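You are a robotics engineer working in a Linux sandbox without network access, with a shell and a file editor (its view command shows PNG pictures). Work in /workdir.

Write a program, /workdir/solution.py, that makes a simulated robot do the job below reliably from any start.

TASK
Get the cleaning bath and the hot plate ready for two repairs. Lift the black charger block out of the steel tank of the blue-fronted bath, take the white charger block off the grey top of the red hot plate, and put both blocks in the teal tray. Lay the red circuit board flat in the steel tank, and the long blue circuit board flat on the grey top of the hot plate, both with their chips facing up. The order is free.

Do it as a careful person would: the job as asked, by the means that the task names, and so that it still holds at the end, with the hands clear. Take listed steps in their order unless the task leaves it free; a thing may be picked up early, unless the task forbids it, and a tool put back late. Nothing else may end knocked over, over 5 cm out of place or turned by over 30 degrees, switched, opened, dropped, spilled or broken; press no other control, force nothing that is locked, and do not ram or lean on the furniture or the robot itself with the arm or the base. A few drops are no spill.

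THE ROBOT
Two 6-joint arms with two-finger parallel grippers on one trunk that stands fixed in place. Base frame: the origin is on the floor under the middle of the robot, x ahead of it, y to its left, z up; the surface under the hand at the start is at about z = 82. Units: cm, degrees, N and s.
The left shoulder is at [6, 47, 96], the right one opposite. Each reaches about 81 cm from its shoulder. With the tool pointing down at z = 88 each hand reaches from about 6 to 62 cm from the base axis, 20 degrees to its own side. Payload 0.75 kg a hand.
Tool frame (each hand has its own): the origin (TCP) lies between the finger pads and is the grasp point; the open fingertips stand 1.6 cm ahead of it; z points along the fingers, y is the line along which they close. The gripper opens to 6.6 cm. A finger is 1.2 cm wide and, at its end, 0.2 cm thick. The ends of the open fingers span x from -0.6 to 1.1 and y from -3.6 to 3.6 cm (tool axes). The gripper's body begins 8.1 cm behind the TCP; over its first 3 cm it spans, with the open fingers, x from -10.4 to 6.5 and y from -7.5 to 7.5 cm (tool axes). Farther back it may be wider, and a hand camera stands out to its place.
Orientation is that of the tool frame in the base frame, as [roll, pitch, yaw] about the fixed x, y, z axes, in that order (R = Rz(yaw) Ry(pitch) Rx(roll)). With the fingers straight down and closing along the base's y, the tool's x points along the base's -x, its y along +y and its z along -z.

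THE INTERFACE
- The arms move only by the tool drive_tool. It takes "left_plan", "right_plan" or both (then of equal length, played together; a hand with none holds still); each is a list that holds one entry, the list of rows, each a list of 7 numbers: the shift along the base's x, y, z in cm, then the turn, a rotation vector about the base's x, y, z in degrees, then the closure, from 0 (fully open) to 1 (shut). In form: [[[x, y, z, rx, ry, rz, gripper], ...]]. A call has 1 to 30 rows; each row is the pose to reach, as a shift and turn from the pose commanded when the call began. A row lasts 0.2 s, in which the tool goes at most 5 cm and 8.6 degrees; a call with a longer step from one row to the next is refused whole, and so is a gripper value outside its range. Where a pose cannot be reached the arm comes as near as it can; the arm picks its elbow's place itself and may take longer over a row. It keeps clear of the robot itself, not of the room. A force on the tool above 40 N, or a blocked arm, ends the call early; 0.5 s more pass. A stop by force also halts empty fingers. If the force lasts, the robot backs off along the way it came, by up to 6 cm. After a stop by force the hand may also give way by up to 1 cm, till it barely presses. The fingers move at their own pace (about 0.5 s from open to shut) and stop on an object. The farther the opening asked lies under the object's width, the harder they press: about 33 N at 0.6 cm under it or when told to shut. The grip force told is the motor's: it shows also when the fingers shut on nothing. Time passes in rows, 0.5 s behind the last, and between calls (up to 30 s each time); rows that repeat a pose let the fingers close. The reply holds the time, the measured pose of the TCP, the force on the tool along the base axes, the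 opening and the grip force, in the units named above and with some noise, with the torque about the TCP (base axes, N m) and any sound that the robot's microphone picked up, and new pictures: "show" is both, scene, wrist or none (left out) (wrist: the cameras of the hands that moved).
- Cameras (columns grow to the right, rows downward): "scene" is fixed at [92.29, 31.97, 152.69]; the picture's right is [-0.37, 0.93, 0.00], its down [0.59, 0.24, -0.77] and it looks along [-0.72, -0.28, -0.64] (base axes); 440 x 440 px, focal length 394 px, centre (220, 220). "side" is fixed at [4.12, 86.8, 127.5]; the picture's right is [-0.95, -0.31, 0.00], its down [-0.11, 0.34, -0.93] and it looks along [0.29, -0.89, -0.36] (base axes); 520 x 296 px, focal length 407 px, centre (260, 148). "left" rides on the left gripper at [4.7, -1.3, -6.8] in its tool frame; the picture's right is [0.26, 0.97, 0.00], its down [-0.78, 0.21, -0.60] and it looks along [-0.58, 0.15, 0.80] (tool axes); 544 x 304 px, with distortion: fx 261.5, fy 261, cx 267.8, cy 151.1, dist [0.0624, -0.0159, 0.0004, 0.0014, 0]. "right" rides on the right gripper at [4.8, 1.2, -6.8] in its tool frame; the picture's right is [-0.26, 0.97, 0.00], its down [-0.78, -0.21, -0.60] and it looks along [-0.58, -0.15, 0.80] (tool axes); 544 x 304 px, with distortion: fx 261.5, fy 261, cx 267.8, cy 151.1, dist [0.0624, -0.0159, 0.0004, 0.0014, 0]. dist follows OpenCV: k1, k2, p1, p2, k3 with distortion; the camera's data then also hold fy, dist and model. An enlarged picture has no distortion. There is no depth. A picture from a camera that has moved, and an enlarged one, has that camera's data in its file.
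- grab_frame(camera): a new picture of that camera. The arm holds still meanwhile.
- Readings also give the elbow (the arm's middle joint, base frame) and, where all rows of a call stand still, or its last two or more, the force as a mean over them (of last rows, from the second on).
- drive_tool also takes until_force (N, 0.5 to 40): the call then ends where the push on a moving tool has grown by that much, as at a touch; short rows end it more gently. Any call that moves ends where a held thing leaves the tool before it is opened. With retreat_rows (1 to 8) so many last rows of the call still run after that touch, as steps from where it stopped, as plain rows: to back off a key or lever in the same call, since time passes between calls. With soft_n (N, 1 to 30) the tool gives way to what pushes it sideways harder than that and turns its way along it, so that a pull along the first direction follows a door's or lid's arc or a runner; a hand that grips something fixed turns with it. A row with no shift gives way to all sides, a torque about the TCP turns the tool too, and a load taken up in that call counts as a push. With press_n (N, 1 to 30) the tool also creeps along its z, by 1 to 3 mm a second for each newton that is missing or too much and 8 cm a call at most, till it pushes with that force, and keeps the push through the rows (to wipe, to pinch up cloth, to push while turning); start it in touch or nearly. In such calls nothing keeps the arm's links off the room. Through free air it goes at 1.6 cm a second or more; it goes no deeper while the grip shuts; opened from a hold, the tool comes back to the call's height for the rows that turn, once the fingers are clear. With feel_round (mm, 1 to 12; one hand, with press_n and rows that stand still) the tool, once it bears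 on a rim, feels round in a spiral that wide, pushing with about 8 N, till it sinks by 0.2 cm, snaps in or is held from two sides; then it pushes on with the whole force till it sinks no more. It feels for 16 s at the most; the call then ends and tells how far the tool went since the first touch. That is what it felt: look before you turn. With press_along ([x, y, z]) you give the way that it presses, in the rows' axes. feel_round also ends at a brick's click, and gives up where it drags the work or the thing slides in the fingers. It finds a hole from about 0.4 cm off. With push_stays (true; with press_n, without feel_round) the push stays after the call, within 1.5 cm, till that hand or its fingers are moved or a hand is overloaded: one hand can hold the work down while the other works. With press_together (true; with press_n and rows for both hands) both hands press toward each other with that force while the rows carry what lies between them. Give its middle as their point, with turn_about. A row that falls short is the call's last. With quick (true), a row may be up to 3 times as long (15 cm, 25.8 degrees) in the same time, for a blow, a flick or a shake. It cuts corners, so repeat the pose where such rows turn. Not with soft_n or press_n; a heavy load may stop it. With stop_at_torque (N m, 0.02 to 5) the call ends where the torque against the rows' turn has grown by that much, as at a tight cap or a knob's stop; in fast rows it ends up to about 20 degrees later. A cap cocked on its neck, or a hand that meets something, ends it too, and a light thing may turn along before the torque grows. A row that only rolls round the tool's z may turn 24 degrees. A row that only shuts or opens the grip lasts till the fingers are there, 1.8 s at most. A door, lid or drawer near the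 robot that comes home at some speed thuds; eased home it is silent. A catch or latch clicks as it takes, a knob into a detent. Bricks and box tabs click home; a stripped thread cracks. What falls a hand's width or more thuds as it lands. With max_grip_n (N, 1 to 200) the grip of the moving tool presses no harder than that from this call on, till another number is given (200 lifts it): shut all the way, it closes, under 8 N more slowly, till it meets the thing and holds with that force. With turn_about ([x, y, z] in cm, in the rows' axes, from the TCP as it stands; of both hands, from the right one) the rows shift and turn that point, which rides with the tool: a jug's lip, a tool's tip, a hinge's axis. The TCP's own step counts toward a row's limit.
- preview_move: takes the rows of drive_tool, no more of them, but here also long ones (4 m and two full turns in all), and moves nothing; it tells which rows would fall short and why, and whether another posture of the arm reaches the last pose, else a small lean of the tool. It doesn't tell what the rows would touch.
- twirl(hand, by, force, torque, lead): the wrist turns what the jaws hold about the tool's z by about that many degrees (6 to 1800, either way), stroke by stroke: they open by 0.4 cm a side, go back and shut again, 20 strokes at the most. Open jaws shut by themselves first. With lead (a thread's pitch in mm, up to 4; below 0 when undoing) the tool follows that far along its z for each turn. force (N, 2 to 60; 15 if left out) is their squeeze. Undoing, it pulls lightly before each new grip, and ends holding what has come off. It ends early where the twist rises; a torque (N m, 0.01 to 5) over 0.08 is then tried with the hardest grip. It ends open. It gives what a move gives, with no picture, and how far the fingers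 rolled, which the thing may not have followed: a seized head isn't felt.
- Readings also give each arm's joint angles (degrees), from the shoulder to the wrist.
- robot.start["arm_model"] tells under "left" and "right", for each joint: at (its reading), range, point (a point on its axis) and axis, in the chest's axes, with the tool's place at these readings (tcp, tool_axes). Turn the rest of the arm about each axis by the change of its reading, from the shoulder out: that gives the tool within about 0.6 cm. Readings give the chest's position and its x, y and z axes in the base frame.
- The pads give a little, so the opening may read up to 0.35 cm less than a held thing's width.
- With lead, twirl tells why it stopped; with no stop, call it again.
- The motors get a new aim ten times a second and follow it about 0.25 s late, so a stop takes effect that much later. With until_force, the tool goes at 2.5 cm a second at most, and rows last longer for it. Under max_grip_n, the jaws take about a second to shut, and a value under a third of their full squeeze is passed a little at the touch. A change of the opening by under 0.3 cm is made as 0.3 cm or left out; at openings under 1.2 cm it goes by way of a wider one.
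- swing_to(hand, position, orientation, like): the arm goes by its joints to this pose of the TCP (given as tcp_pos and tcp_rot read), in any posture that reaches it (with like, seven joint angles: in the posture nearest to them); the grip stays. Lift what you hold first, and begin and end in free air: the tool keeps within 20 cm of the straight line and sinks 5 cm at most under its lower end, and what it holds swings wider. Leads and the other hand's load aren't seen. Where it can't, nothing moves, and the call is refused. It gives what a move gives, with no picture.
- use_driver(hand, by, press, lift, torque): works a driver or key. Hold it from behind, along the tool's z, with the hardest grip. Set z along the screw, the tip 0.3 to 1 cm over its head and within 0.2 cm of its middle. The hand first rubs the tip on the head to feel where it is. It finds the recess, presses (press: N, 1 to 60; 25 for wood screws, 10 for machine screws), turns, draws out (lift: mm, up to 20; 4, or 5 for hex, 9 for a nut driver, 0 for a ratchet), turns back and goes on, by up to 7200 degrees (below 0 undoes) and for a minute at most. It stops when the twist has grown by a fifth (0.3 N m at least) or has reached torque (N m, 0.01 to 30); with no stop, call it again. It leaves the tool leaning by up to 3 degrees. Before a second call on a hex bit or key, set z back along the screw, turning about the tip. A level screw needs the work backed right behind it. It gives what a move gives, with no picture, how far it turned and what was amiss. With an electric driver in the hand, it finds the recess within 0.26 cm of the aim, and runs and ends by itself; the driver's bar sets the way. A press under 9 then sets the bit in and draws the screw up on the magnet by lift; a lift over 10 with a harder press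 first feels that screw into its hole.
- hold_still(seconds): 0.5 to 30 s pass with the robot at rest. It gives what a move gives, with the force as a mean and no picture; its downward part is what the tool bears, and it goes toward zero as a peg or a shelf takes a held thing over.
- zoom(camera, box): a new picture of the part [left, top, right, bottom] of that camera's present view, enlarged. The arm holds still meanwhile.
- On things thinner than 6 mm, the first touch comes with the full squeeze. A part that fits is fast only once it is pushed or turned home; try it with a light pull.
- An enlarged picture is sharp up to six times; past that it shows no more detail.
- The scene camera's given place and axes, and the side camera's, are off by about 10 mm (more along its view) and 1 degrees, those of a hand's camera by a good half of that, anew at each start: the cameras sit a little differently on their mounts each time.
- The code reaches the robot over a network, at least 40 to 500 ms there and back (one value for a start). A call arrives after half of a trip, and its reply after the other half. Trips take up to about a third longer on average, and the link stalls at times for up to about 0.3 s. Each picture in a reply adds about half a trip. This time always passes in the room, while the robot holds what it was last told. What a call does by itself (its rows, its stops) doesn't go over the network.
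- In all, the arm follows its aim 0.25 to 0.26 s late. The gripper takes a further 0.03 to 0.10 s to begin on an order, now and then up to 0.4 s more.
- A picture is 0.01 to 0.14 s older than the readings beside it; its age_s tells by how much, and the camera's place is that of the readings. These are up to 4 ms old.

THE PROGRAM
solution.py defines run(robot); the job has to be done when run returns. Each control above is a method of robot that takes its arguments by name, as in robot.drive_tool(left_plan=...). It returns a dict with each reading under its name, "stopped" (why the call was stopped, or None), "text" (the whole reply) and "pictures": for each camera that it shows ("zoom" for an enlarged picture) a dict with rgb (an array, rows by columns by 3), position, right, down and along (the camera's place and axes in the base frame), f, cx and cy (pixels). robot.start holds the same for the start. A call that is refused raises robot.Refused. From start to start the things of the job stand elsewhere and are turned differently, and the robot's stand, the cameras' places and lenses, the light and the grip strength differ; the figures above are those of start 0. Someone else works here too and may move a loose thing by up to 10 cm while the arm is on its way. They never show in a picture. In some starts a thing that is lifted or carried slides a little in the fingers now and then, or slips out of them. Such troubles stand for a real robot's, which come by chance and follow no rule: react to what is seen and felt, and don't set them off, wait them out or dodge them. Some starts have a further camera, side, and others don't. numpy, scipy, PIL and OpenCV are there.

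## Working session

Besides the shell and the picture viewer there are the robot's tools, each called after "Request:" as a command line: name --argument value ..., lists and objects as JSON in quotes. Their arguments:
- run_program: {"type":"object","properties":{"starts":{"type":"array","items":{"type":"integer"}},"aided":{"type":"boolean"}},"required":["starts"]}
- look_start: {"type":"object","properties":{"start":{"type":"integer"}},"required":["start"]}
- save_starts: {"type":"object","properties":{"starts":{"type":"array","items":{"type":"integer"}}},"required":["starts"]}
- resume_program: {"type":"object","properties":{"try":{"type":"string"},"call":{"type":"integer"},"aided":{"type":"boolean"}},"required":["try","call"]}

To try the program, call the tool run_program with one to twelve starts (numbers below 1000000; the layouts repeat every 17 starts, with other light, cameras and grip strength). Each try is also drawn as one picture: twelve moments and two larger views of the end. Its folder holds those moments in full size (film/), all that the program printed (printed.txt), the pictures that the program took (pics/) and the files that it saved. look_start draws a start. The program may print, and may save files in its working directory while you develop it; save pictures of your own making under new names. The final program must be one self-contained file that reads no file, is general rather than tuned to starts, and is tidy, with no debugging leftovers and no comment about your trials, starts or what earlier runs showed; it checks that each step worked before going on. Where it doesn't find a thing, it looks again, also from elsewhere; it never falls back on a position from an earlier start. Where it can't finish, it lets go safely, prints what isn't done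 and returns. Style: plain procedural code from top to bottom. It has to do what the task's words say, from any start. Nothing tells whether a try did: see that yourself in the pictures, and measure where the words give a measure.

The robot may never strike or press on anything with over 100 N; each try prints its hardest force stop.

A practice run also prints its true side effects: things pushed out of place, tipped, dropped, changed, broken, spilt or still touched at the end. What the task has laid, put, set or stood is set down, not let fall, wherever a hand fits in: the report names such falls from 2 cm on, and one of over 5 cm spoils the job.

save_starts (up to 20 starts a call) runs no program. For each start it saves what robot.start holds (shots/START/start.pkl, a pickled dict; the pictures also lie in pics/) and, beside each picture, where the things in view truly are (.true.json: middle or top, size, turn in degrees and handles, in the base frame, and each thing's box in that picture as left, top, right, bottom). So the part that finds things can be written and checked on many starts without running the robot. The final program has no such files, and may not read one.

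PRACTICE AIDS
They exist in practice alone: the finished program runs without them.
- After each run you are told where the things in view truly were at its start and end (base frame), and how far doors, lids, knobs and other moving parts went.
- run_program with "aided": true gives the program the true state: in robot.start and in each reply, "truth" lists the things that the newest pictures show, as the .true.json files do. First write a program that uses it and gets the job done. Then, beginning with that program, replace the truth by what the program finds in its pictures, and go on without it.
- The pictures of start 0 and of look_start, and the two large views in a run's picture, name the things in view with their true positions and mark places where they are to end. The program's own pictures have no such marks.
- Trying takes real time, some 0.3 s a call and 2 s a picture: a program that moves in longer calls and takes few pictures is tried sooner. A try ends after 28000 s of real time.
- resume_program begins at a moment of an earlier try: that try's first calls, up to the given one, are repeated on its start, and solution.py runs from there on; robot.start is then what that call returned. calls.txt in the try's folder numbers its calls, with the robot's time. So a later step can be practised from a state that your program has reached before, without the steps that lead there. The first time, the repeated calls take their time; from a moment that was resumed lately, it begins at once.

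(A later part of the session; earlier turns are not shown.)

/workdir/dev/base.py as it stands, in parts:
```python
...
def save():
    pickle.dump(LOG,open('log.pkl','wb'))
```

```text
truly, at the start (base frame, cm): wall charger middle [36.6, 28.1, 92.5], turned -92.0 degrees; job tray middle [41.0, 0.0, 83.2], turned 0.0 degrees; wall charger middle [33.8, -31.0, 92.5], turned -65.0 degrees; logic board middle [26.9, 10.3, 82.2], turned -123.0 degrees; ultrasonic bath tank top [36.7, 28.1, 91.2], turned -90.0 degrees; logic board middle [35.1, -21.6, 82.2], turned 88.0 degrees; preheater plate top [39.0, -34.0, 91.2], turned -90.0 degrees; ultrasonic bath stop button middle [27.8, 20.4, 87.0], slid to -0.0 (shut 0.0, open 0.3); ultrasonic bath start button middle [27.8, 24.0, 87.0], slid to -0.0 (shut 0.0, open 0.3); ultrasonic bath middle [36.7, 28.1, 89.3], turned -90.0 degrees; ultrasonic bath time dial middle [27.0, 29.0, 86.5], turned to 120.0 degrees (shut 0.0, open 240.0); preheater middle [39.0, -34.0, 86.6], turned -90.0 degrees; preheater heat dial middle [29.0, -34.3, 85.6], turned to 0.0 degrees (shut 0.0, open 240.0); preheater power switch middle [29.6, -40.5, 86.0], turned to -12.0 degrees (shut -12.0, open 12.0); tweezers middle [52.0, -23.0, 82.4], turned -80.0 degrees; mended lead right plug middle [53.0, -12.6, 82.6], turned -88.0 degrees
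truly, at the end (base frame, cm): wall charger middle [40.6, 5.2, 83.7], turned -130.0 degrees; job tray middle [41.2, 0.3, 83.2], turned 0.0 degrees; wall charger middle [41.1, -4.2, 83.7], turned -40.0 degrees; logic board middle [37.3, 27.9, 91.4], turned -89.0 degrees; ultrasonic bath tank top [36.7, 28.1, 91.2], turned -90.0 degrees; logic board middle [38.3, -35.1, 91.4], turned 70.0 degrees; preheater plate top [39.0, -34.0, 91.2], turned -90.0 degrees; preheater power switch middle [29.6, -40.5, 86.0], turned to -12.0 degrees (shut -12.0, open 12.0); preheater heat dial middle [29.0, -34.3, 85.6], turned to 0.0 degrees (shut 0.0, open 240.0); ultrasonic bath middle [36.7, 28.1, 89.3], turned -90.0 degrees; preheater middle [39.0, -34.0, 86.6], turned -90.0 degrees; ultrasonic bath plug middle [43.1, 47.0, 84.1], turned -87.0 degrees; ultrasonic bath cord middle [43.8, 38.0, 83.1]; preheater cord middle [51.1, -38.8, 83.7]; screwdriver middle [50.7, -42.2, 82.6], turned 0.0 degrees; preheater plug middle [56.1, -44.0, 84.3], turned -90.0 degrees
truly, parts that move: ultrasonic bath stop button slides from 0 (shut) to 3 (open) mm: -0 at the start, -0 to -0 on the way, -0 at the end; ultrasonic bath start button slides from 0 (shut) to 3 (open) mm: -0 at the start, -0 to -0 on the way, -0 at the end; ultrasonic bath time dial turns from 0 (shut) to 240 (open) degrees: 120 at the start, 120 to 120 on the way, 120 at the end; preheater heat dial turns from 0 (shut) to 240 (open) degrees: 0 at the start, 0 to 0 on the way, 0 at the end; preheater power switch turns from -12 (shut) to 12 (open) degrees: -12 at the start, -12 to -12 on the way, -12 at the end; board holder screw knob turns from 0 (shut) to 630 (open) degrees: 0 at the start, 0 to 0 on the way, 0 at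 the end; board holder jaw slides from 0 (shut) to 14 (open) mm: 0 at the start, 0 to 0 on the way, 0 at the end
red board: the left hand fell short of its aim (stopped in row 12 (left hand): the held thing left the tool; the commanded pose is now the measured one)
black charger to the tray: done
white charger to the tray: done
red board to the bath: done
blue board to the hot plate: done

start 611: the program ran to its end; ended at 425 s after 256 calls; force stops 0; side effects: none; picture: runs/032_start611/film.png
truly, at the start (base frame, cm): wall charger middle [41.6, 33.1, 92.5], turned -92.0 degrees; job tray middle [46.0, 5.0, 83.2], turned 0.0 degrees; wall charger middle [47.7, -32.0, 92.5], turned 108.0 degrees; logic board middle [31.1, 13.4, 82.2], turned -11.0 degrees; ultrasonic bath tank top [41.7, 33.0, 91.2], turned -90.0 degrees; logic board middle [35.7, -13.5, 82.2], turned -20.0 degrees; preheater plate top [44.0, -29.0, 91.2], turned -90.0 degrees; ultrasonic bath stop button middle [32.8, 25.4, 87.0], slid to -0.0 (shut 0.0, open 0.3); ultrasonic bath start button middle [32.8, 29.0, 87.0], slid to -0.0 (shut 0.0, open 0.3); preheater heat dial middle [33.9, -29.3, 85.6], turned to 0.0 degrees (shut 0.0, open 240.0); preheater middle [44.0, -29.0, 86.6], turned -90.0 degrees; ultrasonic bath time dial middle [32.0, 34.0, 86.5], turned to 120.0 degrees (shut 0.0, open 240.0); ultrasonic bath middle [41.8, 33.0, 89.3], turned -90.0 degrees; preheater power switch middle [34.6, -35.5, 86.0], turned to -12.0 degrees (shut -12.0, open 12.0); tweezers middle [57.0, -18.0, 82.4], turned -80.0 degrees; mended lead right plug middle [58.0, -7.6, 82.6], turned -88.0 degrees
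truly, at the end (base frame, cm): wall charger middle [46.0, 10.1, 83.7], turned -128.0 degrees; job tray middle [46.6, 5.0, 83.2], turned 0.0 degrees; wall charger middle [46.5, 1.1, 83.7], turned 138.0 degrees; logic board middle [41.7, 33.5, 91.4], turned 92.0 degrees; ultrasonic bath tank top [41.7, 33.1, 91.2], turned -90.0 degrees; logic board middle [43.6, -29.9, 91.4], turned -50.0 degrees; preheater plate top [44.0, -29.0, 91.2], turned -90.0 degrees; ultrasonic bath time dial middle [32.0, 34.0, 86.5], turned to 120.0 degrees (shut 0.0, open 240.0); preheater power switch middle [34.6, -35.5, 86.0], turned to -12.0 degrees (shut -12.0, open 12.0); preheater heat dial middle [33.9, -29.3, 85.6], turned to 0.0 degrees (shut 0.0, open 240.0); ultrasonic bath middle [41.8, 33.1, 89.3], turned -90.0 degrees; preheater middle [44.0, -29.0, 86.6], turned -90.0 degrees; ultrasonic bath cord middle [48.8, 43.0, 83.0]; ultrasonic bath plug middle [47.9, 52.1, 84.0], turned -86.0 degrees; preheater cord middle [56.1, -33.8, 83.7]; screwdriver middle [55.7, -37.2, 82.6], turned 0.0 degrees
truly, parts that move: ultrasonic bath stop button slides from 0 (shut) to 3 (open) mm: -0 at the start, -0 to -0 on the way, -0 at the end; ultrasonic bath start button slides from 0 (shut) to 3 (open) mm: -0 at the start, -0 to -0 on the way, -0 at the end; preheater heat dial turns from 0 (shut) to 240 (open) degrees: 0 at the start, 0 to 0 on the way, 0 at the end; ultrasonic bath time dial turns from 0 (shut) to 240 (open) degrees: 120 at the start, 120 to 120 on the way, 120 at the end; preheater power switch turns from -12 (shut) to 12 (open) degrees: -12 at the start, -12 to -12 on the way, -12 at the end; board holder jaw slides from 0 (shut) to 14 (open) mm: 0 at the start,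 0 to 0 on the way, 0 at the end
black charger to the tray: done
white charger to the tray: done
red board to the bath: done
blue board to the hot plate: done
```

```bash
cd /workdir && cp solution.py dev/final_v6.py && (test -d src_v6 || cp -r src src_v6) && wc -l solution.py && ls runs | grep '^032' && ls runs/032_start600 runs/032_start600/film && grep -n -i -E "truth|open\(|imwrite|pickle|\.save|debug|start [0-9]|trial" solution.py
```

```text
1184 solution.py
032_start600
032_start601
032_start602
032_start603
032_start604
032_start605
032_start606
032_start607
032_start608
032_start609
032_start610
032_start611
runs/032_start600:
calls.txt
film
film.png
pics
printed.txt
solution.py

runs/032_start600/film:
00_0s.png
01_26s.png
02_57s.png
03_86s.png
04_113s.png
05_148s.png
06_199s.png
07_248s.png
08_307s.png
09_382s.png
10_488s.png
11_570s.png
```

```bash
cd /workdir && cmp solution.py runs/032_start600/solution.py && echo same && python3 -c "
from PIL import Image
import glob
for s in range(600,612):
    f=sorted(glob.glob(f'runs/032_start{s}/film/*.png'))[-1]
    print(s, Image.open(f'runs/032_start{s}/film.png').size, f, Image.open(f).size)
"
```

```text
same
600 (1280, 1000) runs/032_start600/film/11_570s.png (640, 400)
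601 (1280, 1000) runs/032_start601/film/11_445s.png (640, 400)
602 (1280, 1000) runs/032_start602/film/11_437s.png (640, 400)
603 (1280, 1000) runs/032_start603/film/11_383s.png (640, 400)
604 (1280, 1000) runs/032_start604/film/11_472s.png (640, 400)
605 (1280, 1000) runs/032_start605/film/11_495s.png (640, 400)
606 (1280, 1000) runs/032_start606/film/11_406s.png (640, 400)
607 (1280, 1000) runs/032_start607/film/11_511s.png (640, 400)
608 (1280, 1000) runs/032_start608/film/11_491s.png (640, 400)
609 (1280, 1000) runs/032_start609/film/11_411s.png (640, 400)
610 (1280, 1000) runs/032_start610/film/11_524s.png (640, 400)
611 (1280, 1000) runs/032_start611/film/11_425s.png (640, 400)
```

View /workdir/runs/032_start600/film.png

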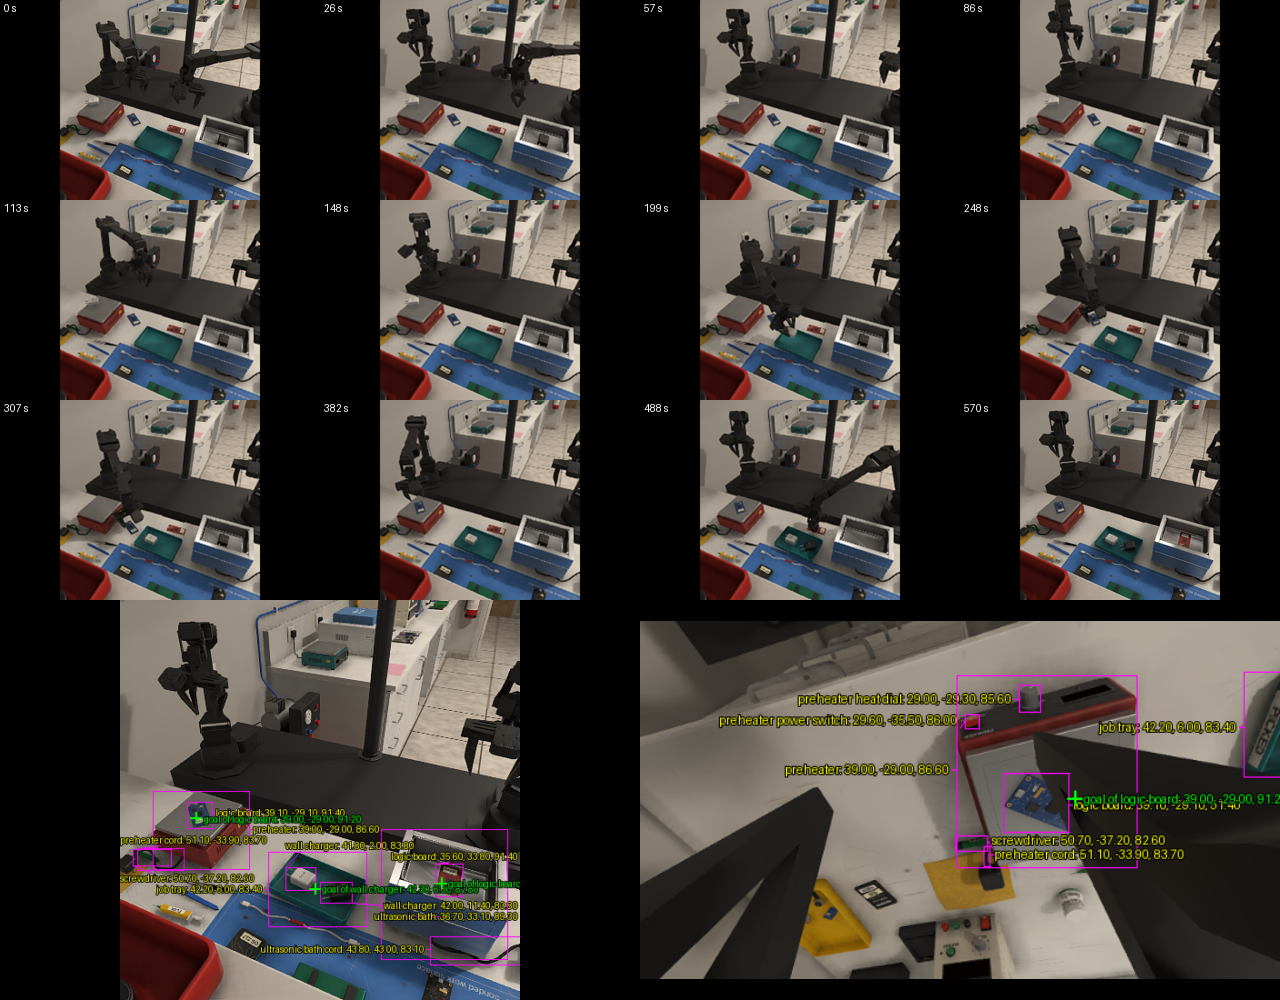

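```bash
cd /workdir && python3 -c "
from PIL import Image, ImageDraw
import glob
for k,grp in enumerate([range(600,606),range(606,612)]):
    M=Image.new('RGB',(2*800,3*440))
    for i,s in enumerate(grp):
        f=sorted(glob.glob(f'runs/032_start{s}/film/*.png'))[-1]
        im=Image.open(f).convert('RGB').crop((120,130,520,350)).resize((800,440),Image.LANCZOS)
        ImageDraw.Draw(im).text((5,5),str(s),fill=(255,255,0))
        M.paste(im,((i%2)*800,(i//2)*440))
    M.save(f'dev/end032_{k}.png')
"; ls runs/032_start600/pics | tail -12; for s in $(seq 600 611); do echo == $s; tail -5 runs/032_start$s/printed.txt; done
```

```text
336_right.json
336_right.png
339_right.json
339_right.png
343_right.json
343_right.png
347_left.json
347_left.png
350_left.json
350_left.png
353_left.json
353_left.png
== 600
blue board: the right hand fell short of its aim (stopped in row 7 (right hand): the held thing left the tool; the commanded pose is now the measured one)
black charger to the tray: done
white charger to the tray: done
red board to the bath: done
blue board to the hot plate: done
== 601
black charger to the tray: done
white charger to the tray: done
red board to the bath: done
blue board to the hot plate: done
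== 602
black charger to the tray: done
white charger to the tray: done
red board to the bath: done
blue board to the hot plate: done
== 603
black charger to the tray: done
white charger to the tray: done
red board to the bath: done
blue board to the hot plate: done
== 604
black charger to the tray: done
white charger to the tray: done
red board to the bath: done
blue board to the hot plate: done
== 605
blue board: the right hand fell short of its aim (stopped in row 16 (right hand): the held thing left the tool; the commanded pose is now the measured one)
black charger to the tray: done
white charger to the tray: done
red board to the bath: done
blue board to the hot plate: done
== 606
black charger to the tray: done
white charger to the tray: done
red board to the bath: done
blue board to the hot plate: done
== 607
black charger to the tray: done
white charger to the tray: done
red board to the bath: done
blue board to the hot plate: done
== 608
blue board: the right hand fell short of its aim (stopped in row 5 (right hand): the held thing left the tool; the commanded pose is now the measured one)
black charger to the tray: done
white charger to the tray: done
red board to the bath: done
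blue board to the hot plate: done
== 609
black charger to the tray: done
white charger to the tray: done
red board to the bath: done
blue board to the hot plate: done
== 610
red board: the left hand fell short of its aim (stopped in row 12 (left hand): the held thing left the tool; the commanded pose is now the measured one)
black charger to the tray: done
white charger to the tray: done
red board to the bath: done
blue board to the hot plate: done
== 611
black charger to the tray: done
white charger to the tray: done
red board to the bath: done
blue board to the hot plate: done
```

View /workdir/dev/end032_0.png

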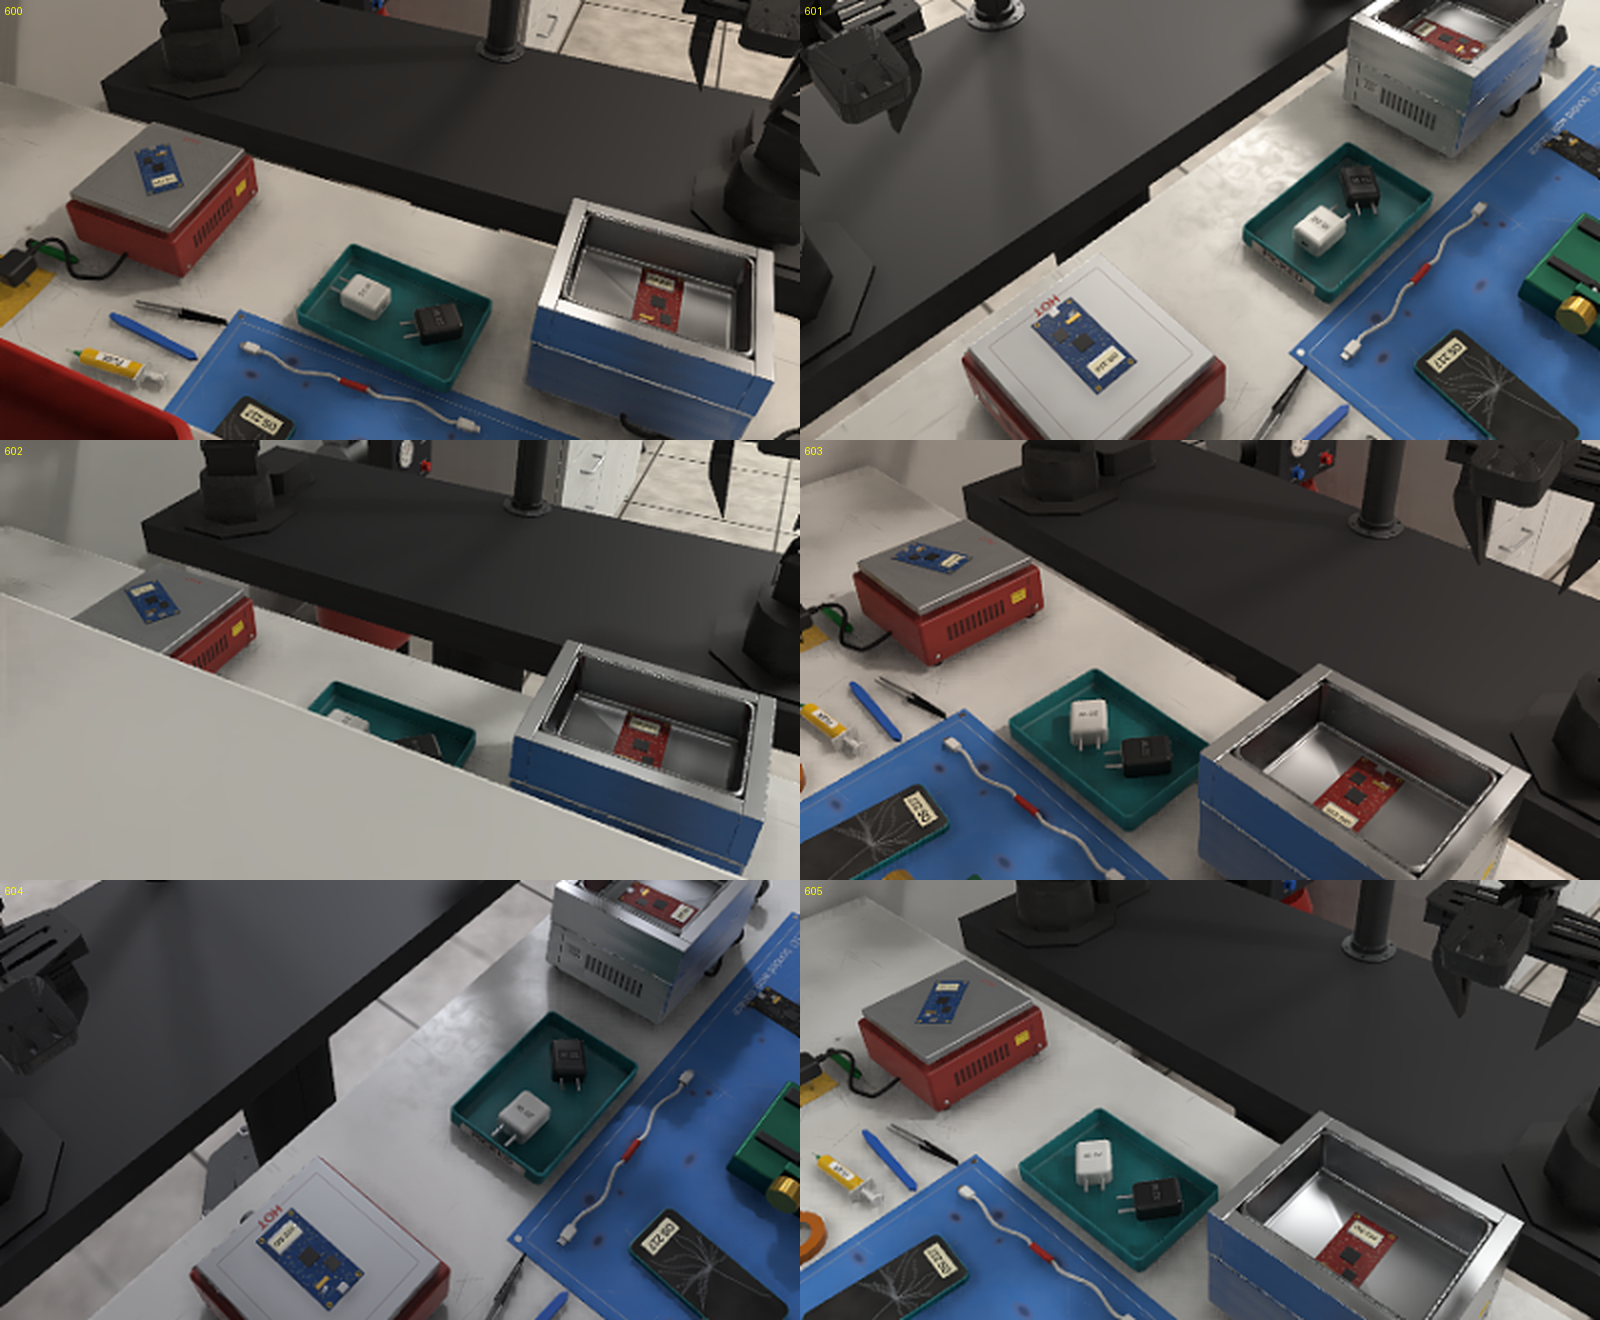

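View /workdir/dev/end032_1.png

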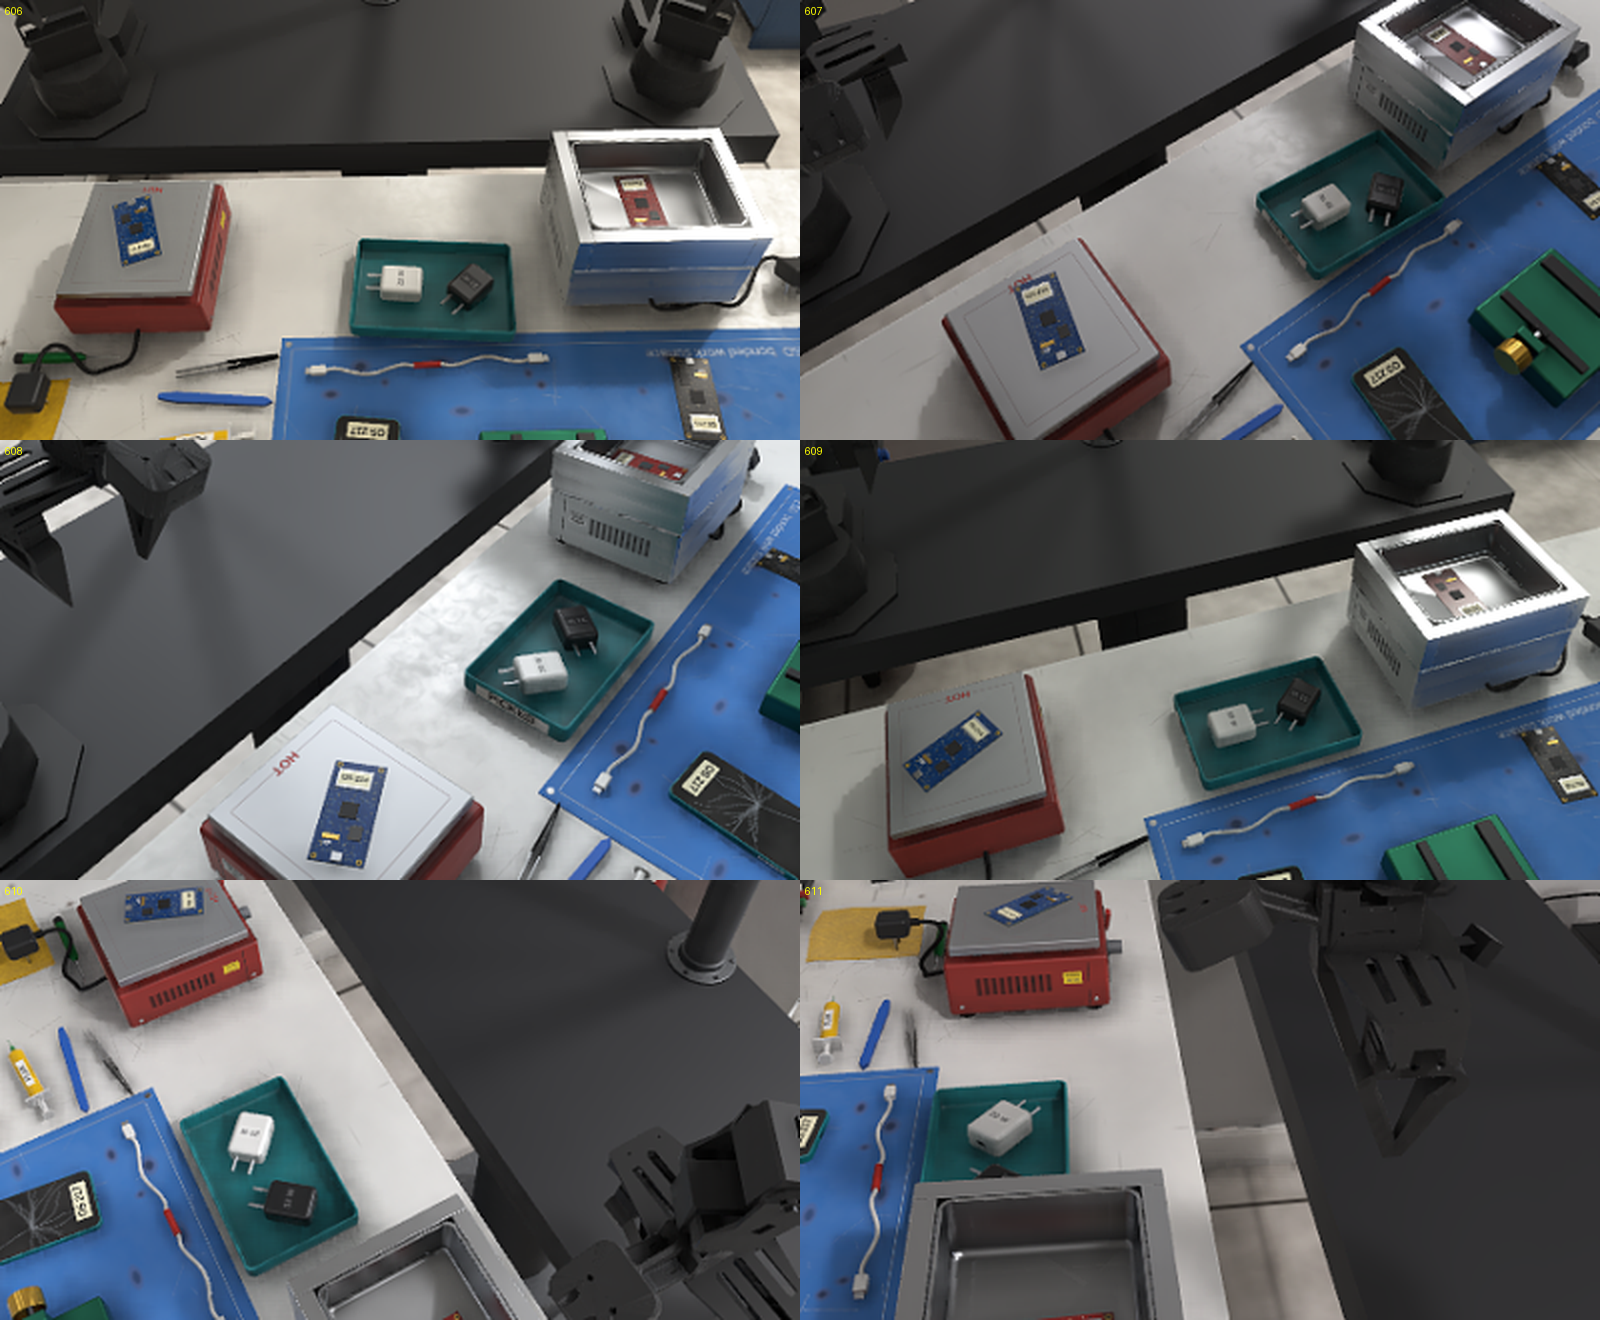

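```bash
cd /workdir && python3 -c "
from PIL import Image, ImageDraw
import glob
M=Image.new('RGB',(1400,1120))
for i,s in enumerate([610,611]):
    f=sorted(glob.glob(f'runs/032_start{s}/film/*.png'))[-1]
    im=Image.open(f).convert('RGB').crop((120,200,520,400)).resize((700,350),Image.LANCZOS)
    ImageDraw.Draw(im).text((5,5),str(s),fill=(255,255,0))
    M.paste(im,(i*700,0))
    L=sorted(glob.glob(f'runs/032_start{s}/pics/*_left.png'))[-2:]
    for j,p in enumerate(L):
        im=Image.open(p).convert('RGB').resize((688,384),Image.LANCZOS)
        ImageDraw.Draw(im).text((5,5),p,fill=(255,255,0))
        M.paste(im,(i*700,352+j*384))
M.save('dev/end032_2.png')
"
```

```text
(no output)
```

View /workdir/dev/end032_2.png

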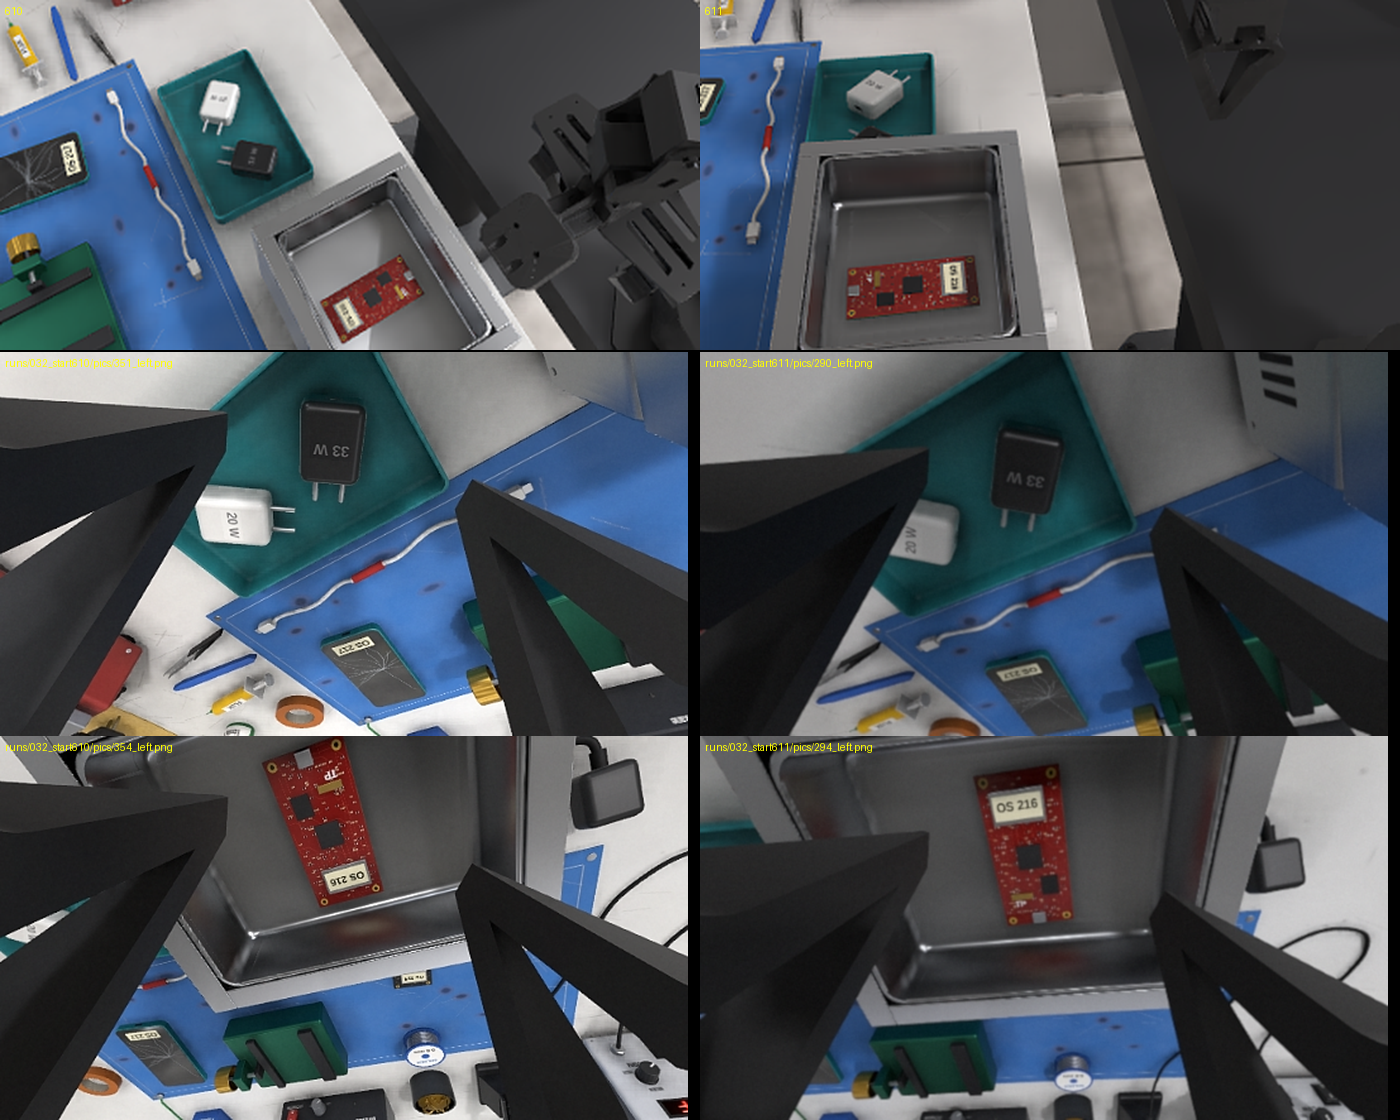

